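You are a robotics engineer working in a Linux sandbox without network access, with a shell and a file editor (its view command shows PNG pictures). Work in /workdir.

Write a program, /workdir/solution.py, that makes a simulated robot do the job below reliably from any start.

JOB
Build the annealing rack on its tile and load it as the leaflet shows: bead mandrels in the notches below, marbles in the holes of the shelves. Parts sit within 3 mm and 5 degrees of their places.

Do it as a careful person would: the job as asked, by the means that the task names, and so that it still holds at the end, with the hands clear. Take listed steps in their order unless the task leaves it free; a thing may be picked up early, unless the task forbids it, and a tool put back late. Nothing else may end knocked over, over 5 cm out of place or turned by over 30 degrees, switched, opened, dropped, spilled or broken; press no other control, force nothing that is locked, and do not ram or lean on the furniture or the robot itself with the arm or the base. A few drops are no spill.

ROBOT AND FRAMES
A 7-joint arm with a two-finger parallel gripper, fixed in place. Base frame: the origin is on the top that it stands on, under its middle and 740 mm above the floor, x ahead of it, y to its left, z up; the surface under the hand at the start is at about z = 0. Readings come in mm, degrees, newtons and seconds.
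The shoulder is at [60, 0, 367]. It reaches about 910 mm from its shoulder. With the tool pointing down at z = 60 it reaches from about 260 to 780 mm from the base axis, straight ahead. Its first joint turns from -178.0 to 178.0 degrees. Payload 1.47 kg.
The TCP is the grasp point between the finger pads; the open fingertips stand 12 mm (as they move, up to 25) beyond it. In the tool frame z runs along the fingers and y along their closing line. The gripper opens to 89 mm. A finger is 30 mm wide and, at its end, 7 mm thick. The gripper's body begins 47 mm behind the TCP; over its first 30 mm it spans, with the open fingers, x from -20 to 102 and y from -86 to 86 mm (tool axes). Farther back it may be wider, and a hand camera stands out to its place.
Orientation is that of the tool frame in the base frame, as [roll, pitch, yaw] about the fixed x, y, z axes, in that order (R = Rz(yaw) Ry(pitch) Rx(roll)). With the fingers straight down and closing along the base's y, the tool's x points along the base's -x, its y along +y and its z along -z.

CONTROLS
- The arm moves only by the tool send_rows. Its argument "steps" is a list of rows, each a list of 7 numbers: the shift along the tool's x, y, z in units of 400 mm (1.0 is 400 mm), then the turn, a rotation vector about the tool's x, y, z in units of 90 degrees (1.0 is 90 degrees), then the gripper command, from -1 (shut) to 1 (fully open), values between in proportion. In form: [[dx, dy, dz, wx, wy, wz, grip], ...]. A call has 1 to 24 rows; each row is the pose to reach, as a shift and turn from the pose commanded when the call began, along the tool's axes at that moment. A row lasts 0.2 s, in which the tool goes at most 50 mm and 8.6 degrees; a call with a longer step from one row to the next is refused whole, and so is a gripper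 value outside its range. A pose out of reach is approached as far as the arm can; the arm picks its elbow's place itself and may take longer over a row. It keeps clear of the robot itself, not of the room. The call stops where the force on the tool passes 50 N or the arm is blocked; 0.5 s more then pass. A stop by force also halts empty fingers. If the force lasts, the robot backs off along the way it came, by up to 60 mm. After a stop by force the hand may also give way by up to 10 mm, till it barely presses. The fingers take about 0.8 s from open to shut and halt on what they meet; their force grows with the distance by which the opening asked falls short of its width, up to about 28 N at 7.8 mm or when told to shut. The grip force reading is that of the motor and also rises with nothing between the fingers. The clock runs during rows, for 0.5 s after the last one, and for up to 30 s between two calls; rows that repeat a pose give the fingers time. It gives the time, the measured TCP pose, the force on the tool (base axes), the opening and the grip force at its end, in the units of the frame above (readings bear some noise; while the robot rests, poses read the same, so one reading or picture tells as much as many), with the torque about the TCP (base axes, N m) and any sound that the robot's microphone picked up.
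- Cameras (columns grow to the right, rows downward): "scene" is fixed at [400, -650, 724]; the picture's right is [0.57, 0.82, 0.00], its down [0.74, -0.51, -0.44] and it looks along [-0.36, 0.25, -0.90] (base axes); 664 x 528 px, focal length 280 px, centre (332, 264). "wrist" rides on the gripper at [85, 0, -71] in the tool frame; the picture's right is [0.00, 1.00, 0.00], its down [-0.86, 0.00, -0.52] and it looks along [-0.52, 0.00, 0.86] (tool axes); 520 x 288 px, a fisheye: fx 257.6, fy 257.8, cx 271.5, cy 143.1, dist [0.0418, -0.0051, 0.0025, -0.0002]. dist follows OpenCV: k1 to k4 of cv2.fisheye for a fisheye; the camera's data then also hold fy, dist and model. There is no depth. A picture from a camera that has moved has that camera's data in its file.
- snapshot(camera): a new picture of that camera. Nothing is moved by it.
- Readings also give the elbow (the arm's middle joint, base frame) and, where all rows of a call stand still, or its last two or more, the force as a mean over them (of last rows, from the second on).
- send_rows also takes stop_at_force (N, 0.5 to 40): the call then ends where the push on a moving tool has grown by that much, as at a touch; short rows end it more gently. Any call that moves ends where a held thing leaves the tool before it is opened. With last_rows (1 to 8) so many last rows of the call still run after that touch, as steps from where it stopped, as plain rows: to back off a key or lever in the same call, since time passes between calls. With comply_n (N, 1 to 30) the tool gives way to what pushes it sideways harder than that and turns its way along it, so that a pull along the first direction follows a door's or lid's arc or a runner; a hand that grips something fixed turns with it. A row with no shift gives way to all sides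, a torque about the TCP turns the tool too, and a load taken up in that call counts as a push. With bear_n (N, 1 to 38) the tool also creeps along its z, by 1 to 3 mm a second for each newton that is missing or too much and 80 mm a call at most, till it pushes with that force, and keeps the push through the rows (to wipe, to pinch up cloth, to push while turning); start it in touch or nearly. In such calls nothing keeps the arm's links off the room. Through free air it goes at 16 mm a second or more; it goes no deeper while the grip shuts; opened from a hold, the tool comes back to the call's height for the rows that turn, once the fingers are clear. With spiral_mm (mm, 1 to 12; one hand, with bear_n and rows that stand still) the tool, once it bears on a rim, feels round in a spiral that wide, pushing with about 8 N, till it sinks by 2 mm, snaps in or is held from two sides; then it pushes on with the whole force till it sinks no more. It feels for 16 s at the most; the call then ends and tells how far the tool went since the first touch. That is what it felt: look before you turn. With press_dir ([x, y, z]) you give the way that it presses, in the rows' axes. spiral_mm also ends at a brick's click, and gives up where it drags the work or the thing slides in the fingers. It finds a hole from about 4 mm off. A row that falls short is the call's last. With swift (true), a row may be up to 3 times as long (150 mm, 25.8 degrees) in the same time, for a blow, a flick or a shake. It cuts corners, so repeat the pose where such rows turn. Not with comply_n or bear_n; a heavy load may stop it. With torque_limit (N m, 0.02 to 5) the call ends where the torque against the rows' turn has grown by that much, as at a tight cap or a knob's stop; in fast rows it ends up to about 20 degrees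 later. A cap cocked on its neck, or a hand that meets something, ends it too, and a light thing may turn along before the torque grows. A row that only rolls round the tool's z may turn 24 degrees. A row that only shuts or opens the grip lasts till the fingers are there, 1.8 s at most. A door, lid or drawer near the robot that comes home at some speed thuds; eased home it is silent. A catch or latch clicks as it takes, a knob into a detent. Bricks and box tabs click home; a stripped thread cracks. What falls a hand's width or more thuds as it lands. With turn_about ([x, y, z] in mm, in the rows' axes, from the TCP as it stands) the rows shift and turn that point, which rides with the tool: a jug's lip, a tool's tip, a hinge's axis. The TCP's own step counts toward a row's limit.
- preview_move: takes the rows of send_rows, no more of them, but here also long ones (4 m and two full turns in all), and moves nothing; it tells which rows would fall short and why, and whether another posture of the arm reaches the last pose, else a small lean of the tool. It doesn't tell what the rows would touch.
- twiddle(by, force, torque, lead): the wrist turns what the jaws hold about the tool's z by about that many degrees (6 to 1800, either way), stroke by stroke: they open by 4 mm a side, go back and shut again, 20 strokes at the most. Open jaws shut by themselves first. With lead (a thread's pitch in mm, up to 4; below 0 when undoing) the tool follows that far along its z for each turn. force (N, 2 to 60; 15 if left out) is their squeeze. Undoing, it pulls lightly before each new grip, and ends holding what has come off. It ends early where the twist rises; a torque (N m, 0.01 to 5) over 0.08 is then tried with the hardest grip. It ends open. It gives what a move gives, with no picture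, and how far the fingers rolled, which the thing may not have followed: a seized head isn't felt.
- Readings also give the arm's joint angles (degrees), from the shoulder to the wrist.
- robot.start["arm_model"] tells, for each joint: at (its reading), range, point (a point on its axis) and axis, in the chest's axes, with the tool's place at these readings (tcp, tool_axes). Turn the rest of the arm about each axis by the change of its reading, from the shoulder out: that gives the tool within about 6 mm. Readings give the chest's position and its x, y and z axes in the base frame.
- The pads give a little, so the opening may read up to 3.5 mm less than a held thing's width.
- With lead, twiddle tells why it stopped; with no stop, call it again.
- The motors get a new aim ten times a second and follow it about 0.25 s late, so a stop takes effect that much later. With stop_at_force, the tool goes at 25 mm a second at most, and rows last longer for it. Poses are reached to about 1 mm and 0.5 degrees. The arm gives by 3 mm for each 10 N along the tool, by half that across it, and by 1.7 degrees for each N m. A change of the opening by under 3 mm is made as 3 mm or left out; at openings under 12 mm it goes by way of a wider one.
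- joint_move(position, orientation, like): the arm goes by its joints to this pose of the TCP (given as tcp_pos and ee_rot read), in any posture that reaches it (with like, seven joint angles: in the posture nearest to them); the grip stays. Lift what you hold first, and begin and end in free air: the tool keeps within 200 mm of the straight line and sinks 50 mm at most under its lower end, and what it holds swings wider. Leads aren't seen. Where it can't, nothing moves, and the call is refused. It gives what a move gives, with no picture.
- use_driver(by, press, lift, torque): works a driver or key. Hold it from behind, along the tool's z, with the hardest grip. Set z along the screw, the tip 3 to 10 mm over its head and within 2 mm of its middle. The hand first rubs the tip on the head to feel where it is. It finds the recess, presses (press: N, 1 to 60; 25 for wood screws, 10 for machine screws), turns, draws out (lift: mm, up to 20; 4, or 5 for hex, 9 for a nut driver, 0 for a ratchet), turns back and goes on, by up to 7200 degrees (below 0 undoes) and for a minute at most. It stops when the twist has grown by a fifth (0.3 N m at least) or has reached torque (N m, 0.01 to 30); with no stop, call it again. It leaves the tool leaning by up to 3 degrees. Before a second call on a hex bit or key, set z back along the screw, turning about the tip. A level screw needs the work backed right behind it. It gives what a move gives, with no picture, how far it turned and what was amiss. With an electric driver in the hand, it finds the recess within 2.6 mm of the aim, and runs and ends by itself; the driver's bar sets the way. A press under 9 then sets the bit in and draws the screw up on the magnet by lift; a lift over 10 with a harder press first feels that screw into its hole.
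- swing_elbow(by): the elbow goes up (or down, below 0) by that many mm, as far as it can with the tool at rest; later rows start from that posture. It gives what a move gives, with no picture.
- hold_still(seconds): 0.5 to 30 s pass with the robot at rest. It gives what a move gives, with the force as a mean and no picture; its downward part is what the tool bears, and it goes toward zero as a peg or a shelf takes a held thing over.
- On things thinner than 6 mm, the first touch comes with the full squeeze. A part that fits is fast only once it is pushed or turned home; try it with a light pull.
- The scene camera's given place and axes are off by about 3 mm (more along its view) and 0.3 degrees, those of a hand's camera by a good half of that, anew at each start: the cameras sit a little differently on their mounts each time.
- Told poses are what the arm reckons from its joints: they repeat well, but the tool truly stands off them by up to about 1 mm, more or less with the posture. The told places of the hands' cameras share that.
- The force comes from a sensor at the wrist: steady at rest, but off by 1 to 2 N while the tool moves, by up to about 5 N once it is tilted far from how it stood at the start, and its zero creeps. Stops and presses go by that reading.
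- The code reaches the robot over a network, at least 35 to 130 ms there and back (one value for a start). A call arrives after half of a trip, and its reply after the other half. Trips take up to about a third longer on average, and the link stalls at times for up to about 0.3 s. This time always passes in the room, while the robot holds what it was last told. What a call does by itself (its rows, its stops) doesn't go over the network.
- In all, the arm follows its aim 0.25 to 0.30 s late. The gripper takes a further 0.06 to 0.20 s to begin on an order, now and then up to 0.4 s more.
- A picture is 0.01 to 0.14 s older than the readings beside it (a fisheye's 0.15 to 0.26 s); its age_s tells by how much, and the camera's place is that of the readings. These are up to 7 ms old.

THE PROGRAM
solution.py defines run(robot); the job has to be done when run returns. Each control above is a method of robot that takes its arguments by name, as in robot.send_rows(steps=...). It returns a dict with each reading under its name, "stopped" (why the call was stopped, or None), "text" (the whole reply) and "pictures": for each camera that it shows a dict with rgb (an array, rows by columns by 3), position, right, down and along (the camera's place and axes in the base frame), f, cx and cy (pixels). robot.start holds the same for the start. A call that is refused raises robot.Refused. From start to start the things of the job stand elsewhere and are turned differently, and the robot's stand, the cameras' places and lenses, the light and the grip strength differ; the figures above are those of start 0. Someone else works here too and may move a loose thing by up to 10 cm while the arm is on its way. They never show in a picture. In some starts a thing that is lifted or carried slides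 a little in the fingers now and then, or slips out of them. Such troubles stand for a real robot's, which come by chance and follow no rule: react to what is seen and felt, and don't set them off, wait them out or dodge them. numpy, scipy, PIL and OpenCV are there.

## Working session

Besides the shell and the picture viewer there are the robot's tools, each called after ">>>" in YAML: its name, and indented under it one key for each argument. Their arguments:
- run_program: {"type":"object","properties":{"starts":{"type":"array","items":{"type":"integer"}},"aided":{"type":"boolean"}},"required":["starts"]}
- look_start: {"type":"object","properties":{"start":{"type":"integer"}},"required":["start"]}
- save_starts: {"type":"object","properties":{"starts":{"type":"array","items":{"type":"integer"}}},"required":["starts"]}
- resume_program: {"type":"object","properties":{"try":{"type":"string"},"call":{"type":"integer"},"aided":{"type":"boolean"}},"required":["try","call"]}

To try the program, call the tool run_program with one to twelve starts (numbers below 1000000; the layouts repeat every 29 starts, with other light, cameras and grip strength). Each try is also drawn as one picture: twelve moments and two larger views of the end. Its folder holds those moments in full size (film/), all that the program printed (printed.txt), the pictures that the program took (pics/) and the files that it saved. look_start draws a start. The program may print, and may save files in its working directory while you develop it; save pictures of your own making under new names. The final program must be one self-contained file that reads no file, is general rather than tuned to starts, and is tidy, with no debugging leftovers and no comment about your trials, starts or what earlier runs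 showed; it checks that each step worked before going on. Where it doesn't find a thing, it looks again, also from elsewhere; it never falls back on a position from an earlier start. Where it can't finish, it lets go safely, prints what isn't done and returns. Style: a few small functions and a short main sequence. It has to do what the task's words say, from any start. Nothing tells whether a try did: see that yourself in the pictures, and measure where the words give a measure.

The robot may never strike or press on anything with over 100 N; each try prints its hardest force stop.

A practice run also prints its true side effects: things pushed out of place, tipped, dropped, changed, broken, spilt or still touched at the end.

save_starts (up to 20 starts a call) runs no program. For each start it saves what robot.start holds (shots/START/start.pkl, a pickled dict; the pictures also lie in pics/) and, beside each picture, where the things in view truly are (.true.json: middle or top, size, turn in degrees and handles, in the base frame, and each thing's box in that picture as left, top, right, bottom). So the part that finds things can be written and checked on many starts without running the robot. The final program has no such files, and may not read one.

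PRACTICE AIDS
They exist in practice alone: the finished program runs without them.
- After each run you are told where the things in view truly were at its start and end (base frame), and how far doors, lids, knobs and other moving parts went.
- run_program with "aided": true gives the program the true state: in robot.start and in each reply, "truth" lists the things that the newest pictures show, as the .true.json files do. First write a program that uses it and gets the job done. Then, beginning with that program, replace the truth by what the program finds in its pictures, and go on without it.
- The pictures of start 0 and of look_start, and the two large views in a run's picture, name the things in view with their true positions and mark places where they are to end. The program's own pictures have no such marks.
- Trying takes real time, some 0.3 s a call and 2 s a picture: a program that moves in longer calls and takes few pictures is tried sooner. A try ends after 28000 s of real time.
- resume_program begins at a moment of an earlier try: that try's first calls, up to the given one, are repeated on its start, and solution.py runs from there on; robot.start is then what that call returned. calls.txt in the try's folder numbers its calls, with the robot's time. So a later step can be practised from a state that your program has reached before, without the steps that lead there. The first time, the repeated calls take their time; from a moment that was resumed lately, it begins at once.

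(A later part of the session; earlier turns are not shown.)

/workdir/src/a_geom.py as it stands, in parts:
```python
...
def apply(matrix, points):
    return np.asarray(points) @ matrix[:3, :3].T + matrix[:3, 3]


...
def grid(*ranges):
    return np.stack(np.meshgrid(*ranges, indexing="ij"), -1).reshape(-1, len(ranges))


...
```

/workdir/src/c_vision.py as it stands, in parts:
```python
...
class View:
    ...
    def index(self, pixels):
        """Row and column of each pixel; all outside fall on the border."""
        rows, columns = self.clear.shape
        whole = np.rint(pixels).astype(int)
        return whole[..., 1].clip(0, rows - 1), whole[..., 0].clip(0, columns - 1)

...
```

```bash
cd /workdir && ls && cat src/a_geom.py && cat src/kin.py
```

```text
base.py
cams4.pkl
col.py
dev.py
g.py
g2.py
lf.py
meas.py
pics
pl.py
rect.py
run.sh
runs
shots
solution.py
src
start0
t_kit.py
tab.py
v
"""Builds the annealing rack on its tile and loads it.

Lengths are in mm and angles in degrees. Poses are 4x4 matrices in the kit's
frame: its origin is on the table under the tile's middle, x runs along the
tile, y toward the leaflet and z up.
"""
import itertools
from dataclasses import dataclass, field

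import cv2
import numpy as np
from scipy import ndimage
from scipy.spatial.transform import Rotation

X, Y, Z = np.eye(3)
inv = np.linalg.inv


# ---------------------------------------------------------------- geometry

def pose(place=(0, 0, 0), turn=(0, 0, 0)):
    """The pose with this origin and this rotation vector."""
    matrix = np.eye(4)
    matrix[:3, :3] = cv2.Rodrigues(np.radians(np.array(turn, float)))[0]
    matrix[:3, 3] = place
    return matrix


def turn(axis, angle):
    return pose(turn=axis * angle)


def turn_of(matrix):
    return Rotation.from_matrix(matrix[:3, :3]).as_rotvec(degrees=True)


def apply(matrix, points):
    return np.asarray(points) @ matrix[:3, :3].T + matrix[:3, 3]


def unit(vectors):
    return vectors / (np.linalg.norm(vectors, axis=-1, keepdims=True) + 1e-9)


def angle_between(a, b):
    return np.degrees(np.arccos(np.clip(unit(a) @ unit(b), -1, 1)))


def spread(poses, points):
    """The points as carried by each of many poses: (poses, points, 3)."""
    return points @ poses[:, :3, :3].transpose(0, 2, 1) + poses[:, None, :3, 3]


def grid(*ranges):
    return np.stack(np.meshgrid(*ranges, indexing="ij"), -1).reshape(-1, len(ranges))


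class Body:
    """A union of solids, each (frame, half sizes, radius about z, radius all round)."""

    def __init__(self, solids=()):
        self.solids = list(solids)

    def __add__(self, other):
        return Body(self.solids + other.solids)

    def at(self, frame):
        return Body((frame @ solid[0], *solid[1:]) for solid in self.solids)

    def distance(self, points, far=40.0):
        """Signed distance of the points from the body, capped at `far`."""
        flat = np.reshape(points, (-1, 3))
        nearest = np.full(len(flat), far)
        low, high = flat.min(0, initial=np.inf) - far, flat.max(0, initial=-np.inf) + far
        for frame, half, corner, ball in self.solids:
            extent = np.abs(frame[:3, :3]) @ half
            if (frame[:3, 3] + extent < low).any() or (frame[:3, 3] - extent > high).any():
                continue
            x, y, z = (np.abs((flat - frame[:3, 3]) @ frame[:3, :3]) - half + ball).T
            side = outside(x + corner, y + corner) - corner
            nearest = np.minimum(nearest, outside(side, z) - ball)
        return nearest.reshape(np.shape(points)[:-1])

    def skin(self, step):
        """Points on or just under the surface of each solid, about `step` apart."""
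        points = []
        for solid in self.solids:
            frame, half = solid[:2]
            inner = apply(frame, grid(*(np.linspace(-h, h, int(np.ceil(2 * h / step)) + 1) for h in half)))
            depth = Body([solid]).distance(inner)
            points.append(inner[(depth < 0.5) & (depth > -0.5 - step * any(solid[2:]))])
        return np.vstack(points)


def outside(a, b):
    """Signed distance from the quarter plane where a and b are both negative."""
    return np.sqrt(np.maximum(a, 0) ** 2 + np.maximum(b, 0) ** 2) + np.minimum(np.maximum(a, b), 0)


def box(xs, ys, zs):
    ends = np.array([xs, ys, zs], float)
    return Body([(pose(ends.mean(1)), np.ptp(ends, axis=1) / 2, 0, 0)])


def rod(radius, zs, x=0, y=0):
    return Body([(pose((x, y, np.mean(zs))), np.array([radius, radius, np.ptp(zs) / 2]), radius, 0)])


def ball(radius):
    return Body([(pose(), np.full(3, float(radius)), 0, radius)])


def union(bodies):
    return sum(bodies, Body())


# An outline is an array of samples, each five vectors: a point, the tangent,
# the normals of the two faces that meet there, and (radius, 0, 0). A sample
# with a radius lies on the axis of a round surface and stands for its contour.

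def rims(corners, zs, step=8, sharp=True):
    """The edges of a prism. Clockwise corners make it a hole."""
    starts = np.c_[corners, np.zeros(len(corners))]
    sides = np.roll(starts, -1, 0) - starts
    normals = np.cross(unit(sides), Z)
    samples = []
    for start, side, normal, before in zip(starts, sides, normals, np.roll(normals, 1, 0)):
        count = max(1, round(np.linalg.norm(side) / step))
        for share, (z, face) in itertools.product((np.arange(count) + 0.5) / count, zip(zs[::-1], (Z, -Z))):
            samples.append([start + share * side + z * Z, unit(side), normal, face, 0 * X])
        if sharp and len(zs) == 2:
            samples.append([start + np.mean(zs) * Z, Z, normal, before, 0 * X])
    return np.array(samples)


def oblong(half_x, half_y, x=0, y=0):
    return np.array([(-1, -1), (1, -1), (1, 1), (-1, 1)]) * (half_x, half_y) + (x, y)


def circle(radius, x=0, y=0, count=16):
    angles = np.arange(count) * 2 * np.pi / count
    return np.c_[np.cos(angles), np.sin(angles)] * radius / np.cos(np.pi / count) + (x, y)


def hole_rims(radius, places, zs):
    return np.vstack([rims(circle(radius, *place)[::-1], zs, sharp=False) for place in places])


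def flanks(radius, zs):
    """The two contour lines of a rod along z."""
    return np.array([[z * Z, side * Z, 0 * X, 0 * X, radius * X] for z in zs for side in (1, -1)])


def globe(radius):
    return np.array([[0 * X, unit(way), 0 * X, 0 * X, radius * X] for way in grid(*[(-1., 0., 1.)] * 3) if way.any()])


def contour(outline, eyes):
    """The outline's points as seen from each eye, and which of them face it."""
    points, tangents, normals, others, radii = outline.transpose(1, 0, 2)
    rays = unit(points - eyes[:, None])
    across = np.cross(tangents, rays)
    facing = np.minimum((rays * normals).sum(-1), (rays * others).sum(-1)) < -0.05
    rounded = (radii[:, 0] > 0) & (np.linalg.norm(across, axis=-1) > 0.2)
    return points + radii[:, :1] * unit(across), facing | rounded


class Kinematics:
    """The arm's joints, from the model that the robot gives (base frame)."""

    def __init__(self, start):
        model = start["arm_model"]
        chest = np.eye(4)
        chest[:3, :3] = np.transpose(start["chest axes"])
        chest[:3, 3] = start["chest position"]
        self.at = np.array(model["at"])
        self.low, self.high = np.transpose(model["range"])
        self.points = apply(chest, model["point"])
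        self.axes = unit(np.array(model["axis"]) @ chest[:3, :3].T)
        self.tool = reading_pose(start)

    def forward(self, joints):
        """The tool's pose, and a point on and the direction of each axis."""
        chain, points, axes = np.eye(4), [], []
        for point, axis, angle in zip(self.points, self.axes, joints - self.at):
            points.append(apply(chain, point))
            axes.append(chain[:3, :3] @ axis)
            link = turn(axis, angle)
            link[:3, 3] = point - link[:3, :3] @ point
            chain = chain @ link
        return chain @ self.tool, np.array(points), np.array(axes)

    def solve(self, target, joints, rounds=40):
        """The joints nearest to the given ones that reach the target, or None."""
        joints = np.array(joints, float)
        for _ in range(rounds):
            tool, points, axes = self.forward(joints)
            shift = target[:3, 3] - tool[:3, 3]
            twist = turn_of(target @ inv(tool))
            if np.linalg.norm(shift) < 0.3 and np.linalg.norm(twist) < 0.1:
                return joints
            rates = np.vstack([np.cross(axes, tool[:3, 3] - points).T * np.pi / 180, axes.T * 4])
            rates *= JOINT_EASE
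            step = rates.T @ np.linalg.solve(rates @ rates.T + 0.02 * np.eye(6), np.r_[shift, twist * 4])
            step *= JOINT_EASE * min(1, 20 / np.abs(step).max())
            joints = np.clip(joints + step, self.low + 8, self.high - 8)
        return None

    def posture(self, target):
        """The plain, elbow-up posture that reaches the target, or None."""
        wrist = apply(target, (0, 0, -220)) - self.points[0]
        heading = np.degrees(np.arctan2(wrist[1], wrist[0]))
        side = target[:3, 0] + target[:3, 2] * target[2, 0]
        roll = (heading - np.degrees(np.arctan2(side[1], side[0])) + 180) % 360 - 180
        return self.solve(target, [heading, 15, 0, 115, 0, 50, np.clip(roll, -160, 160)])


JOINT_EASE = np.array([1, 1, 0.4, 1, 1, 1, 1])


def reading_pose(reading):
    matrix = pose(reading["tcp_pos"])
    matrix[:3, :3] = Rotation.from_euler("xyz", reading["ee_rot"], degrees=True).as_matrix()
    return matrix


def hand_pose(place, heading, lean=0):
    """Fingers down, the camera toward `heading` and raised by `lean`."""
    return pose(place) @ turn(Z, heading) @ turn(Y, -lean) @ turn(X, 180)
```

```bash
cd /workdir && cat src/b_kit.py && cat src/c_vision.py && cat t_kit.py && cat dev.py && cat tab.py && cat pl.py rect.py
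```

```text
# ---------------------------------------------------------------- the kit

SIDES = (-1, 1)
MAT_TOP, TILE_TOP = 14, 30
TILE_HOLES = [(x, y) for y in (40, -40) for x in (-91, 91)]
NOTCHES = (-54, -18, 18, 54)

TABLE = box((-900, 900), (-500, 900), (-50, 0))
MAT = box((-310, 310), (-220, 100), (0, MAT_TOP))
TILE = box((-104, 104), (-66, 66), (MAT_TOP, TILE_TOP))
HOLDERS = union(
    body for s in SIDES for body in (
        box((s * 152, s * 180), (-9, 79), (MAT_TOP, 28)),
        box((s * 152, s * 180), (-179, -91), (MAT_TOP, 25)),
        box((s * 203.5, s * 228.5), (-96.5, 56.5), (MAT_TOP, 25)),
        box((s * 258, s * 298), (-120, 40), (MAT_TOP, 26)),
        box((s * 24, s * 32), (-197, -113), (MAT_TOP, 39)),
        box((s * 108, s * 116), (-197, -113), (MAT_TOP, 39)),
        box((s * 104, s * 117), (-12, 12), (MAT_TOP, 24)),
        box((s * 70, s * 94), (-79, 79), (MAT_TOP, 24))))
FIXTURES = TABLE + MAT + TILE + HOLDERS
ROBOT_STAND = (box((-138, 138), (-136, 218), (55, 100)) + rod(110, (0, 55))
               + rod(68, (100, 430), 60) + rod(45, (100, 1200), -110, 170))

TILE_OUTLINE = np.vstack(
    [rims(oblong(104, 66), [TILE_TOP], 6), hole_rims(6.5, TILE_HOLES, [TILE_TOP])]
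    + [rims(oblong(70.7, 6.6, 0, s * 40)[::-1], [TILE_TOP], 5) for s in SIDES])
KIT_OUTLINE = np.vstack(
    [TILE_OUTLINE, rims(oblong(310, 160, 0, -60), [MAT_TOP], 16)]
    + [rims(oblong(14, 44, s * 166, 35), [28]) for s in SIDES]
    + [hole_rims(6.6, [(s * 166, 5), (s * 166, 65)], [28]) for s in SIDES])


@dataclass(eq=False)
class Kind:
    """A kind of thing: its shape and colour, and how it can lie and be held."""
    name: str
    body: Body
    outline: np.ndarray
    core: np.ndarray          # points that show the thing's own colour
    colour: tuple             # ranges of brightness, red, blue and red + blue
    postures: list            # turns in which it is searched for
    symmetries: list = field(default_factory=lambda: [pose()])
    grips: list = field(default_factory=list)
    homes: list = field(default_factory=list)


@dataclass(eq=False)
class Grip:
    hand: np.ndarray          # the hand's pose in the part's frame
    width: float
    cost: float


def tip_reach(gap):
    """How far the fingertips stand beyond the TCP at this opening."""
    return np.interp(gap, (22, 35, 50, 70, 89), (25.3, 24.7, 22.9, 18.8, 12.4))


def grip(frame, width, lean, depth, cost=0.0):
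    """Fingers closing along the frame's y, their tips `depth` past its origin."""
    hand = frame @ hand_pose((0, 0, 0), 0, lean) @ pose((0, 0, depth - tip_reach(width)))
    return Grip(hand, width, cost)


def corner_depth(lean, below):
    """The depth at which a leaning finger's lowest corner is `below` the grip point."""
    return (below - 15 * abs(np.sin(np.radians(lean)))) / np.cos(np.radians(lean))


def spins(axis, step, end=360):
    return [turn(axis, angle) for angle in np.arange(0, end, step)]


def products(*groups):
    return [np.linalg.multi_dot([pose(), *turns]) for turns in itertools.product(*groups)]


def rest_profile():
    corners = [(-70, -18), (70, -18), (70, 18)]
    for x in NOTCHES[::-1]:
        corners += [(x + 7, 18), (x + 2.7, 13.5), (x + 2.7, 6), (x - 2.7, 6), (x - 2.7, 13.5), (x - 7, 18)]
    return np.array(corners + [(-70, 18)])


UPRIGHT = turn(X, 90)         # a rest's y, which points to its notches, turned up
LYING = turn(Y, 90)           # a rod's z turned level
ROUND = products(spins(Z, 15), spins(X, 180))
LEANS = (0, 15, -15, 30, -30, 45, -45)

REST = Kind(
    "rest",
    box((-70, 70), (-18, 6), (-6, 6)) + union(
        box(xs, (6, 18), (-6, 6)) for xs in ((-70, -60), (-48, -24), (-12, 12), (24, 48), (60, 70))),
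    rims(rest_profile(), (-6, 6)),
    grid(np.linspace(-64, 64, 5), (-2, 13), [0]) + grid([0, -4, 0, 4, 0], [0, 0], [0]),
    ((-1.6, 1), (0.36, 0.9), (-0.55, -0.12), (0.06, 0.6)),
    products(spins(Z, 6), [turn(X, roll) for roll in (0, 35, 90)]) + products(spins(Z, 15), [LYING]),
    spins(Y, 180),
    [grip(pose((x, 9, 0)) @ inv(UPRIGHT), 12, lean, corner_depth(lean, below), abs(x) / 25 + (10 - below) / 3)
     for x in (0, 36, -36) for lean in LEANS for below in (10, 6)]
    + [grip(turn(Y, side), 36, lean, corner_depth(lean, 4.5), 1) for side in (0, 180) for lean in LEANS],
    [pose((s * 216, -20, 35)) @ turn(Z, 90) @ UPRIGHT for s in SIDES])

MANDREL = Kind(
    "mandrel",
    ball(11) + rod(2, (-62, 62)),
    np.vstack([flanks(10.9, (-3, 0, 3)), flanks(2.8, (-21, -17, 17, 21)),
               flanks(2, [s * z for s in SIDES for z in range(28, 62, 4)]),
               rims(circle(2, count=4), (-62, 62), sharp=False), globe(11.6)]),
    grid((-5, 5), (-5, 5), (-5, 5)),
    ((-1.2, 1), (-0.8, -0.1), (0.24, 1.5), (0.1, 1)),
    products(spins(Z, 6, 180), [LYING]),
    ROUND,
    [grip(inv(LYING), 21, lean, 8) for lean in LEANS],
    [pose((s * 70, y, 33)) @ LYING for s in SIDES for y in (-130, -180)])

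POST = Kind(
    "post",
    rod(11, (-26, 26)) + rod(6, (-36, 36)),
    np.vstack([flanks(11, np.linspace(-23, 23, 10)), flanks(6, (-33, -30, 30, 33)),
               rims(circle(11), (-26, 26), sharp=False), rims(circle(6, count=10), (-36, 36), sharp=False)]),
    np.vstack([grid((-4, 4), (-4, 4), (-20, 0, 20)), [(0, 0, -31), (0, 0, 31)]]),
    ((-0.62, 1), (-0.085, 0.12), (-0.07, 0.14), (0.02, 0.11)),
    [pose()] + products(spins(Z, 12, 180), [LYING]) + products(spins(Z, 20), [turn(Y, 68), turn(Y, 42)]),
    ROUND,
    [grip(pose((0, 0, 12)), 22, lean, 11) for lean in (0, 15, -15, 30, -30)]
    + [grip(pose((0, 0, z)), 22, lean, corner_depth(90 - abs(lean), 9), 1 + abs(z - 8) / 10)
       for z in (8, 0, 16) for lean in (-45, -35, -55, 45, 55, 65)]
    + [grip(inv(LYING), 22, lean, corner_depth(lean, 8.5), 1) for lean in LEANS[:5]]
    + [grip(UPRIGHT, 72, lean, corner_depth(lean, 7), 3) for lean in LEANS[:5]],
    [pose((s * 166, y, 54)) for s in SIDES for y in (5, 65)])

SHELF = Kind(
    "shelf",
    box((-103, 103), (-25, 25), (-6, 6)),
    np.vstack([rims(oblong(103, 25), (-6, 6)), hole_rims(6.6, [(-91, 0), (91, 0)], (-6, 6)),
               hole_rims(7.3, [(-36, 0), (36, 0)], (-6, 6))]),
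    grid(np.linspace(-95, 95, 5), (-17, 17), [4]),
    ((-0.6, 1), (-0.04, 0.1), (-0.1, 0.045), (-0.045, 0.03)),
    spins(Z, 4, 180),
    products(spins(Z, 180), spins(X, 180)),
    [grip(pose((x, 0, 0)), 50, lean, corner_depth(lean, 9), abs(x) / 15)
     for x in (0, 20, -20, 40, -40) for lean in LEANS],
    [pose((s * 278, -40, 32)) @ turn(Z, 90) for s in SIDES])

MARBLE = Kind(
    "marble",
    ball(14),
    globe(14),
    grid((-6, 6), (-6, 6), (-6, 6)),
    ((-1.2, 1), (-1.5, -0.15), (-0.35, 0.1), (-2, -0.14)),
    [pose()],
    products(spins(Z, 15), [turn(Y, lean) for lean in LEANS]),
    [grip(pose(), 28, 0, depth, 8 - depth) for depth in (8, 5)],
    [pose((s * 166, y, 37)) for s in SIDES for y in (-105, -165)])

LEAFLET_SIZE, LEAFLET_SLOPE = (432, 300), 57
LEAFLET = Kind(
    "leaflet",
    box((-216, 216), (0, 300), (-90, 0)),
    rims(oblong(216, 150, 0, 150), [0], 10),
    np.vstack([grid(np.linspace(-210, 210, 15), [4], [0]), grid((-212, 212), (20, 50, 80), [0])]),
    ((-0.4, 1), (-0.04, 0.06), (-0.02, 0.1), (0.02, 0.11)),
    [turn(Z, yaw) @ turn(X, LEAFLET_SLOPE) for yaw in range(-30, 31, 2)])

PARTS = (REST, MANDREL, POST, SHELF, MARBLE)


def hand_body(gap):
    """The fingers and the rest of the hand at this opening, in the tool's frame."""
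    inner, tip = gap / 2, tip_reach(gap)
    fingers = union(
        body for s in SIDES for body in (
            box((-15, 15), (s * inner, s * (inner + 7)), (tip - 7, tip)),
            box((-15, 15), (s * inner, s * (inner + 10)), (tip - 16, tip - 7)),
            box((-15, 15), (s * inner, s * (inner + 13)), (tip - 42, tip - 16))))
    links = union(
        body for s in SIDES for body in (
            box((-17, 17), (s * inner, s * (inner + 22)), (tip - 56, tip - 40)),
            box((-17, 17), (s * inner, s * (inner + 37)), (tip - 70, tip - 54)),
            box((-17, 17), (s * inner, s * (55 + 0.36 * gap)), (tip - 95, tip - 66))))
    housing = (box((-22, 22), (-54, 54), (-80, -47)) + box((-38, 38), (-52, 52), (-150, -80))
               + box((-62, -38), (-18, 18), (-128, -85)) + rod(44, (-260, -150))
               + box((38, 95), (-7, 7), (-140, -95))
               + box((-15, 15), (-15, 15), (-30, 1)).at(pose((85, 0, -71)) @ turn(Y, -31)))
    return fingers, links + housing


# ---------------------------------------------------------------- vision

def camera_pose(picture):
    matrix = pose(picture["position"])
    axes = np.transpose([picture[key] for key in ("right", "down", "along")])
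    matrix[:3, :3] = Rotation.from_matrix(axes).as_matrix()
    return matrix


def tones_of(rgb):
    """Log brightness, and log ratios of red and of blue to green."""
    red, green, blue = cv2.split(np.log(cv2.GaussianBlur(rgb.astype(np.float32), (0, 0), 1.0) + 2))
    return np.dstack([green - np.percentile(green, 85), red - green, blue - green])


class View:
    """A picture with its camera's pose and whatever of the hand it shows."""

    def __init__(self, picture, camera, hand=Body(), white=(0, 0, 0)):
        self.picture, self.camera, self.hand = picture, camera, hand
        self.smooth = cv2.GaussianBlur(picture["rgb"].astype(np.float32), (0, 0), 0.7)
        self.tones = tones_of(picture["rgb"]) - np.float32(white)
        self.clear = np.zeros(self.smooth.shape[:2], np.uint8)
        self.clear[3:-3, 8:-8] = 1
        for solid in hand.solids:
            hull = cv2.convexHull(self.project(Body([solid]).skin(15)).astype(np.int32))
            cv2.fillConvexPoly(self.clear, hull, 0)
        self.maps = {}

    @property
    def eye(self):
        return self.camera[:3, 3]

    def project(self, points, camera=None):
        lens, camera = self.picture, self.camera if camera is None else camera
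        local = (points - camera[:3, 3]) @ camera[:3, :3]
        radius = np.hypot(local[..., 0], local[..., 1]) + 1e-9
        angle = np.minimum(np.arctan2(radius, local[..., 2]), 1.5)
        if lens.get("model") == "fisheye":
            bent = angle * np.polyval([*lens["dist"][::-1], 1], angle * angle)
        else:
            bent = np.tan(angle)
        focal = (lens["f"], lens.get("fy", lens["f"]))
        return local[..., :2] * (bent / radius)[..., None] * focal + (lens["cx"], lens["cy"])

    def index(self, pixels):
        """Row and column of each pixel; all outside fall on the border."""
        rows, columns = self.clear.shape
        whole = np.rint(pixels).astype(int)
        return whole[..., 1].clip(0, rows - 1), whole[..., 0].clip(0, columns - 1)

    def colour_map(self, kind):
        """How well each pixel has the kind's colour, from 0 to 1."""
        if kind not in self.maps:
            light, red, blue = cv2.split(self.tones)
            margins = [np.minimum(tone - low, high - tone) / soft for tone, (low, high), soft in
                       zip((light, red, blue, red + blue), kind.colour, (0.2, 0.03, 0.03, 0.02))]
            self.maps[kind] = np.clip(np.min(margins, 0) + 0.5, 0, 1)
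        return self.maps[kind]

    def edge_map(self):
        """For eight directions, how surely an edge runs that way near each pixel."""
        if "edges" not in self.maps:
            dy, dx = np.gradient(cv2.GaussianBlur(self.smooth, (0, 0), 0.6), axis=(0, 1))
            total = (dx * dx + dy * dy).sum(-1)
            layers = []
            for angle in np.arange(8) * np.pi / 8:
                across = ((dy * np.cos(angle) - dx * np.sin(angle)) ** 2).sum(-1)
                sure = (across / (total + 1e-3)) ** 3 * across / (across + 25)
                layers.append(cv2.GaussianBlur(cv2.dilate(sure, np.ones((2, 2))), (0, 0), 1.0))
            self.maps["edges"] = np.dstack(layers)
        return self.maps["edges"]

    def sees(self, points, own, others):
        """Which points are in the picture and hidden neither by their own body nor by others."""
        steps = np.array([1.5, 3, 5, 8, 12, 16, 21, 27, 34, 42, 50, 60, 70, 82, 95])
        rays = points[:, None] + unit(self.eye - points)[:, None] * steps[:, None]
        rows, columns = self.clear.shape
        pixels = self.project(points)
        return ((pixels > (8, 3)).all(1) & (pixels < (columns - 9, rows - 4)).all(1)
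                & (own.distance(rays, 2) > -0.3).all(1)
                & ((others + self.hand).distance(rays, 2) > np.minimum(steps / 8 - 0.5, 1.2)).all(1))

    def match(self, outline, frame, own, others, reach):
        """Finds the edge near each visible outline point, up to `reach` pixels off.

        Gives the points (in their own frame), the normals in the picture, the
        pixels found and a weight that is near 0 where there is no edge."""
        points, facing = (a[0] for a in contour(outline, apply(inv(frame), self.eye)[None]))
        facing[facing] = self.sees(apply(frame, points[facing]), own.at(frame), others)
        points, tangents = points[facing], outline[facing, 1]
        pixels = self.project(apply(frame, points))
        normals = unit(self.project(apply(frame, points + 0.2 * tangents)) - pixels)[:, ::-1] * (1, -1)
        if not len(points):
            return points, normals, pixels, np.zeros(0)
        offsets = np.arange(-reach - 1, reach + 1.01, 0.5)
        lines = pixels[:, None] + normals[:, None] * offsets[:, None]
        along = normals[:, None, ::-1] * (1, -1)
        strips = [cv2.remap(self.smooth, np.float32(lines + s * along), None, cv2.INTER_CUBIC) for s in (-1, 0, 1)]
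        profile = np.mean(strips, 0)
        slope = np.linalg.norm(profile[:, 2:] - profile[:, :-2], axis=-1)
        left, middle, right = slope[:, :-2], slope[:, 1:-1], slope[:, 2:]
        offsets = offsets[2:-2] + 0.25 * (left - right) / np.minimum(left - 2 * middle + right, -1e-6)
        sure = np.where((middle >= left) & (middle > right), middle ** 2 / (middle ** 2 + 30), 0)
        best = np.argmax(sure * middle ** 0.25 / (1 + (offsets / reach) ** 2), axis=1)
        chosen = np.arange(len(points)), best
        found = pixels + normals * np.clip(offsets[chosen], -reach, reach)[:, None]
        return points, normals, found, sure[chosen]


def adjust(misses, weights, values, slack, scale):
    """Robust least squares on `misses(values)`, each value held near 0 by its slack."""
    for _ in range(4):
        miss = misses(values)
        slopes = np.transpose([(misses(values + 0.01 * step) - miss) / 0.01 for step in np.eye(len(values))])
        weighted = slopes.T * weights / (1 + (miss / scale) ** 2) ** 2 / max(scale, 1.0) ** 2
        values = values - np.linalg.solve(weighted @ slopes + np.diag(slack ** -2.0),
                                          weighted @ miss + values / slack ** 2)
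    return values


def fit(outline, own, guess, views, others, slack, reaches=(6, 4, 2.5, 1.5)):
    """Moves an outline onto the edges in the views; gives its pose and the share that matched.

    `slack` tells how far it may shift along, and turn about, its own axes."""
    values, slack = np.zeros(6), np.array(slack, float)
    for reach in reaches:
        frame = guess @ pose(values[:3], values[3:])
        matches = [view.match(outline, frame, own, others, reach) for view in views]
        weights = np.concatenate([match[3] for match in matches])

        def misses(values):
            frame = guess @ pose(values[:3], values[3:])
            return np.concatenate([((view.project(apply(frame, points)) - found) * normals).sum(1)
                                   for view, (points, normals, found, _) in zip(views, matches)])

        values = adjust(misses, weights, values, slack, reach / 2)
    share = (weights * np.exp(-misses(values) ** 2 / 1.5)).sum() / (len(weights) + 4)
    return guess @ pose(values[:3], values[3:]), share


def colour_share(kind, poses, views):
    """For each pose, how much of the thing's core has its colour in the views."""
    points = spread(poses, kind.core)
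    hits, seen = 0, 0.5
    for view in views:
        index = view.index(view.project(points))
        hits = hits + (view.colour_map(kind)[index] * view.clear[index]).sum(1)
        seen = seen + view.clear[index].sum(1)
    return hits / seen


def likeness(kind, poses, views):
    """For each pose, how well colour and edges in the views agree with it."""
    outline = kind.outline[::1 + len(kind.outline) // 100]
    turns = poses[:, :3, :3].transpose(0, 2, 1)
    tangents = outline[:, 1] @ turns
    hits, seen = 0, 10
    for view in views:
        points, facing = contour(outline, (turns @ (view.eye - poses[:, :3, 3])[..., None])[..., 0])
        points = points @ turns + poses[:, None, :3, 3]
        pixels = view.project(points)
        way = view.project(points + tangents) - pixels
        direction = np.rint(np.arctan2(way[..., 1], way[..., 0]) * 8 / np.pi).astype(int) % 8
        index = view.index(pixels)
        facing = facing * view.clear[index]
        hits = hits + (view.edge_map()[(*index, direction)] * facing).sum(1)
        seen = seen + facing.sum(1)
    return hits / seen * colour_share(kind, poses, views)


def climb(kind, start, views, free=np.ones(6)):
    """Improves a rough pose by trying ever smaller changes."""
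    random = np.random.default_rng(0)
    swing = 400 / max(np.abs(kind.outline[:, 0]).max(), 30)
    for size in (1, 1, 0.6, 0.6, 0.35, 0.2):
        steps = random.normal(size=(100, 6)) * (random.random((100, 6)) < 0.6) * size * free
        steps[0] = 0
        poses = np.tile(start, (len(steps), 1, 1))
        poses[:, :3, :3] = Rotation.from_rotvec(steps[:, 3:] * swing, degrees=True).as_matrix() @ start[:3, :3]
        poses[:, :3, 3] += steps[:, :3] * (3, 3, 5)
        scores = likeness(kind, poses, views)
        start = poses[scores.argmax()]
    return start, scores.max()


def distinct(poses, scores, count, apart):
    """The best poses that are at least `apart` from each other."""
    chosen = []
    while len(chosen) < count and scores.max(initial=0) > 0:
        chosen.append(poses[scores.argmax()])
        scores = np.where(np.linalg.norm(poses[:, :3, 3] - chosen[-1][:3, 3], axis=1) < apart, 0, scores)
    return chosen


def best_of(kind, poses, views, count, apart):
    """Sifts many poses by colour first and then by edges."""
    def in_batches(measure, poses):
        return np.concatenate([np.zeros(0)] + [measure(kind, poses[i:i + 1000], views)
                                               for i in range(0, len(poses), 1000)])
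    colours = in_batches(colour_share, poses)
    poses = poses[colours > max(0.3, 0.65 * colours.max(initial=0))]
    return distinct(poses, in_batches(likeness, poses), count, apart)


def candidates(kind, views, ground):
    """Rough poses where a thing of this kind may lie on the ground."""
    step, low = 4, np.array([-520, -400])
    heights = np.zeros((260, 190))
    tops = ground.skin(3)
    cells = np.rint((tops[:, :2] - low) / step).astype(int).clip(0, np.array(heights.shape) - 1)
    np.maximum.at(heights, tuple(cells.T), tops[:, 2])

    def height(places):
        cells = np.rint((places[..., :2] - low) / step).astype(int)
        return heights[cells[..., 0], cells[..., 1]]

    places = grid(np.arange(-400, 401, step), np.arange(-290, 241, step), [0.0])
    columns = places[:, None] + (height(places)[:, None] + np.arange(2, 45, 8))[..., None] * Z
    hits, seen = 0, 0.3
    for view in views:
        index = view.index(view.project(columns))
        busy = cv2.dilate(view.edge_map().max(-1), np.ones((17, 17))) > 0.35
        hits = hits + (cv2.blur(view.colour_map(kind), (5, 5)) * busy * view.clear)[index]
        seen = seen + view.clear[index]
    places = places[(hits / seen).max(1) > 0.5]
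    skin, poses = kind.body.skin(8), []
    for posture in kind.postures:
        points = apply(posture, skin)
        points = points[np.argsort(points[:, 2])[:len(points) // 2:1 + len(points) // 60]]
        batch = np.tile(posture, (len(places), 1, 1))
        batch[:, :3, 3] = places + (height(places[:, None] + points) - points[:, 2]).max(1)[:, None] * Z
        poses.append(batch)
    return best_of(kind, np.concatenate(poses), views, 14, 14)


def kit_in(views):
    """The kit's rough pose in the base frame, by its pattern of colours, and how well that matched."""
    step = 5
    span = np.arange(-1100, 1101, step)
    floor = grid(span, span, [22.0])
    layers = [(MAT, (-0.8, -0.06, 0.16)), (HOLDERS, (-0.3, 0.2, -0.28)), (TILE, (0, 0, 0))]
    layers += [(kind.body.at(home), tone) for kind, tone in
               ((SHELF, (0, 0, 0)), (MARBLE, (0, -0.35, 0)), (MANDREL, (0, -0.2, 0.5))) for home in kind.homes]
    near = np.arange(-400, 401, step)
    pattern = np.tile(np.float32([0, -0.06, 0.11]), (len(near), len(near), 1))
    for body, tone in layers:
        covered = body.distance(grid(near, near, (12, 22, 32))).reshape(len(near), len(near), 3).min(-1) < 1
        pattern[covered] = tone

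    def contrast(tones):
        tones = np.float32(tones * (1, 2, 2))
        return np.clip(cv2.GaussianBlur(tones, (0, 0), 1.5) - cv2.GaussianBlur(tones, (0, 0), 10), -0.4, 0.4)

    scene = 0
    for view in views:
        index = view.index(view.project(floor).reshape(len(span), len(span), 2))
        scene = scene + contrast(np.maximum(view.tones[index], (-1.2, -1, -1))) * view.clear[index][..., None]
    scene = np.float32(scene + np.random.default_rng(0).normal(0, 0.02, scene.shape))
    best, middle = (-1, None), len(near) // 2
    for yaw in np.arange(0, 360, 2.5):
        turned = cv2.warpAffine(contrast(pattern), cv2.getRotationMatrix2D((middle, middle), yaw, 1), pattern.shape[:2])
        _, score, _, (column, row) = cv2.minMaxLoc(cv2.matchTemplate(scene, turned, cv2.TM_CCORR_NORMED))
        if score > best[0]:
            best = score, pose((span[row + middle], span[column + middle], 0), Z * yaw)
    return best[::-1]
for f in ('a_geom','b_kit','c_vision','kin'): exec(open(f'src/{f}.py').read())
import pickle,time
from tab import things,frame
for s in range(35):
    d=pickle.load(open(f'shots/{s}/start.pkl','rb')); o,x,y=frame(things(s)); t=time.time()
    P=d['pictures']; V=[View(P['scene'],camera_pose(P['scene'])),View(P['wrist'],camera_pose(P['wrist']),hand_body(89)[0].at(reading_pose(d)))]
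    out=[]
    for v in (V[:1],V):
        K,sc=kit_in(v); out.append(f"{sc:.2f} {np.linalg.norm(K[:2,3]-o):.0f}mm {angle_between(K[:2,0],x):.1f}")
    print(s,*out,sep=' | ',end=f' {time.time()-t:.1f}s\n' if s%2 else '      ')

import pickle,time
def truth_frame(T):
    m=np.array([t['centre'][:2] for t in T if 'marble' in t['name']]); sh=np.array([t['centre'][:2] for t in T if 'shelf' in t['name']])
    c=sh.mean(0); y=c-m.mean(0); x=unit(sh[1]-sh[0])
    if x[0]*y[1]-x[1]*y[0]<0: x=-x
    a=np.round(np.degrees(np.arctan2(x[1],x[0]))/5)*5
    K=turn(Z,a); K[:2,3]=c+K[:2,1]*40; return K
class Dev:
    def __init__(s,robot):
        s.r=robot; s.last=robot.start; s.grip=1.; s.log=[]; s.kin=Kinematics(robot.start); s.K=truth_frame(robot.start['truth'])
    @property
    def T(s): return inv(s.K)@reading_pose(s.last)
    def line(s,T,step=40,hold=0,**kw):
        D=inv(s.T)@T; d=D[:3,3]; w=turn_of(D); n=int(max(1,np.ceil(np.linalg.norm(d)/step),np.ceil(np.linalg.norm(w)/8)))
        rows=[[*(d*k/n/400),*(w*k/n/90),s.grip] for k in list(range(1,n+1))+[n]*hold]
        t=s.last['t']; s.last=s.r.send_rows(steps=[[float(v) for v in r] for r in rows],**kw); s.rep('line',T,t)
    def rep(s,w,T,t):
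        E=inv(T)@s.T; print(w,T[:3,3].round(1),'err',E[:3,3].round(1),turn_of(E).round(1),np.round(s.last['joint angles']).astype(int).tolist(),s.last['stopped'],'dt %.1f'%(s.last['t']-t),s.last['force'])
    def jm(s,T):
        B=s.K@T; q=s.kin.posture(B)
        if q is None: print('no ik',T[:3,3]); return False
        t=s.last['t']
        s.last=s.r.joint_move(position=B[:3,3].tolist(),orientation=Rotation.from_matrix(B[:3,:3]).as_euler('xyz',degrees=True).tolist(),like=q.tolist())
        s.rep('jm '+str(q.round().astype(int).tolist()),T,t); return True
    def jaw(s,mm):
        s.grip=2*mm/89-1; s.last=s.r.send_rows(steps=[[0,0,0,0,0,0,s.grip]]); print('jaw',mm,s.last['finger_gap'],s.last['finger_force'])
    def snap(s,cam,tag=''):
        r=s.r.snapshot(camera=cam); s.log.append(dict(tag=tag,cam=r['pictures'][cam],tool=reading_pose(s.last),K=s.K,gap=s.last['finger_gap'],q=s.last['joint angles'],truth=r.get('truth')))
    def save(s): pickle.dump(s.log,open('log.pkl','wb'))
import json,numpy as np,pickle,sys
def things(s):
    T=[]
    for c in('scene','wrist'):
        for t in json.load(open(f'shots/{s}/pics/000_{c}.true.json'))['things']:
            if not any(u['name']==t['name'] and u['centre']==t['centre'] for u in T): T.append(t)
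    return T
def frame(T):
    m=np.array([t['centre'][:2] for t in T if 'marble' in t['name']])
    sh=np.array([t['centre'][:2] for t in T if 'shelf' in t['name']])
    c=sh.mean(0); y=c-m.mean(0); 
    x=sh[1]-sh[0]; x/=np.linalg.norm(x)
    if x[0]*y[1]-x[1]*y[0]<0: x=-x
    y=np.array([-x[1],x[0]])
    return c+y*40,x,y
if __name__=='__main__':
  for s in range(35):
    T=things(s); o,x,y=frame(T); a=np.degrees(np.arctan2(x[1],x[0]))
    d=pickle.load(open(f'shots/{s}/start.pkl','rb'))
    L=lambda p:(round(float((np.array(p[:2])-o)@x)),round(float((np.array(p[:2])-o)@y)),round(float(p[2])))
    print(f"S{s} o={o.round()} a={a:.1f} base={L([0,0,0])[:2]} tcp={L(d['tcp_pos'])} yaw={(d['ee_rot'][2]-a+180)%360-180:.0f} cam={L(d['pictures']['scene']['position'])} n={len(T)}")
    if s<29:
      print('    ',' '.join(f"{t['name'].split()[-1][0].upper()}{L(t['centre'])}y{(t['yaw']-a+180)%360-180:.0f}t{t['tilt']}" for t in T if 'post' in t['name'] or 'rest' in t['name']))
    if s in(0,1,5): print('    ',[(t['name'].split()[-1],L(t['centre'])) for t in T if not('post' in t['name'] or 'rest' in t['name'])])
import pickle,numpy as np,cv2
from PIL import Image
from rect import proj
def pl(c,o,u,v,ur,vr,s=4,g=10,gam=.7):
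    U,V=np.meshgrid(np.arange(ur[0],ur[1],1/s),np.arange(vr[1],vr[0],-1/s))
    P=np.array(o,float)+U[...,None]*np.array(u)+V[...,None]*np.array(v)
    uv=proj(c,P).astype(np.float32); im=cv2.remap(c['rgb'],uv[...,0],uv[...,1],cv2.INTER_CUBIC)
    im=(255*(im/255.)**gam).astype(np.uint8)
    for a in range(int(np.ceil(ur[0]/g)*g),ur[1],g):
        for b in range(int(np.ceil(vr[0]/g)*g),vr[1],g):
            cv2.circle(im,(int((a-ur[0])*s),int((vr[1]-b)*s)),1,(0,255,255) if a%(5*g) and b%(5*g) else (255,0,0),-1)
    cv2.putText(im,f'{ur}{vr}',(2,12),0,.45,(255,255,0),1)
    return im
def sheet(ims,W,name):
    S=Image.new('RGB',(W,3000)); x=y=h=0
    for im in ims:
        if x+im.shape[1]>W: x=0;y+=h+4;h=0
        S.paste(Image.fromarray(im),(x,y)); x+=im.shape[1]+4; h=max(h,im.shape[0])
    S.crop((0,0,W,y+h)).save(name)
X,Y,Z=np.eye(3)
if __name__=='__main__':
  C=pickle.load(open('cams4.pkl','rb'))
  sheet([pl(C[9],[222,-20,0],Y,Z,(-85,85),(5,65),5),
       pl(C[7],[216,-20,25],Y,X,(-85,85),(-25,25),4),
       pl(C[5],[70,-180,33],X,Y,(-70,70),(-22,22),5),
       pl(C[10],[114,-155,0],Y,Z,(-50,50),(5,50),5),
       pl(C[8],[169,-49,0],X,Z,(-25,25),(5,100),4),
       pl(C[8],[0,0,28],X,Y,(55,240),(-135,20),3),
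       pl(C[11],[0,0,14],X,Y,(-330,330),(50,130),2.2),
       pl(C[5],[0,0,14],X,Y,(0,260),(-240,-190),3),
       pl(C[7],[0,0,14],X,Y,(280,330),(-240,120),1.2),
  ],1600,'v/a.png')
import pickle,numpy as np,cv2
from tab import *
def proj(cam,P):
    d=P-np.asarray(cam['position']); x=d@np.asarray(cam['right']); y=d@np.asarray(cam['down']); z=d@np.asarray(cam['along'])
    if cam.get('model')=='fisheye':
        r=np.hypot(x,y)+1e-9; th=np.arctan2(r,z); k=cam['dist']; t2=th*th
        td=th*(1+t2*(k[0]+t2*(k[1]+t2*(k[2]+t2*k[3]))))
        return np.stack([cam['f']*td*x/r+cam['cx'],cam['fy']*td*y/r+cam['cy']],-1)
    return np.stack([cam['f']*x/z+cam['cx'],cam['f']*y/z+cam['cy']],-1)
def top(cam,o,x,y,z,x0=-340,x1=340,y0=-290,y1=220,s=1.0):
    X,Y=np.meshgrid(np.arange(x0,x1,1/s),np.arange(y1,y0,-1/s))
    P=np.dstack([o[0]+X*x[0]+Y*y[0],o[1]+X*x[1]+Y*y[1],np.full_like(X,z,dtype=float)])
    uv=proj(cam,P).astype(np.float32)
    return cv2.remap(cam['rgb'],uv[...,0],uv[...,1],cv2.INTER_CUBIC)
if __name__=='__main__':
  from PIL import Image
  for k in range(0,29,9):
    W=Image.new('RGB',(680*3,510*3))
    for i in range(9):
        s=k+i
        if s>=29: break
        d=pickle.load(open(f'shots/{s}/start.pkl','rb')); o,x,y=frame(things(s))
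        im=top(d['pictures']['scene'],o,x,y,20); cv2.putText(im,str(s),(5,25),0,1,(255,255,0),2)
        W.paste(Image.fromarray(im),(680*(i%3),510*(i//3)))
    W.save(f'v/top{k}.png')
```

```bash
cd /workdir && python - <<'E'
s=open('src/kin.py').read()
i=s.index('def hand_pose'); hp=s[i:]
open('src/kin.py','w').write(s[:i].rstrip()+'\n')
g=open('src/a_geom.py').read()
g=g.replace('def apply(matrix, points):', hp.rstrip()+'\n\n\ndef apply(matrix, points):')
open('src/a_geom.py','w').write(g)
b=open('src/b_kit.py').read()
b=b.replace("grid(np.linspace(-64, 64, 5), (-2, 13), [0]) + grid([0, -4, 0, 4, 0], [0, 0], [0]),","grid((-64, -36, 0, 36, 64), (0, 13), [0]),")
open('src/b_kit.py','w').write(b)
E
python t_kit.py
```

```text
Traceback (most recent call last):
  File "/workdir/t_kit.py", line 9, in <module>
    K,sc=kit_in(v); out.append(f"{sc:.2f} {np.linalg.norm(K[:2,3]-o):.0f}mm {angle_between(K[:2,0],x):.1f}")
         ~~~~~~^^^
  File "<string>", line 250, in kit_in
  File "<string>", line 79, in distance
OverflowError: cannot convert float infinity to integer
```

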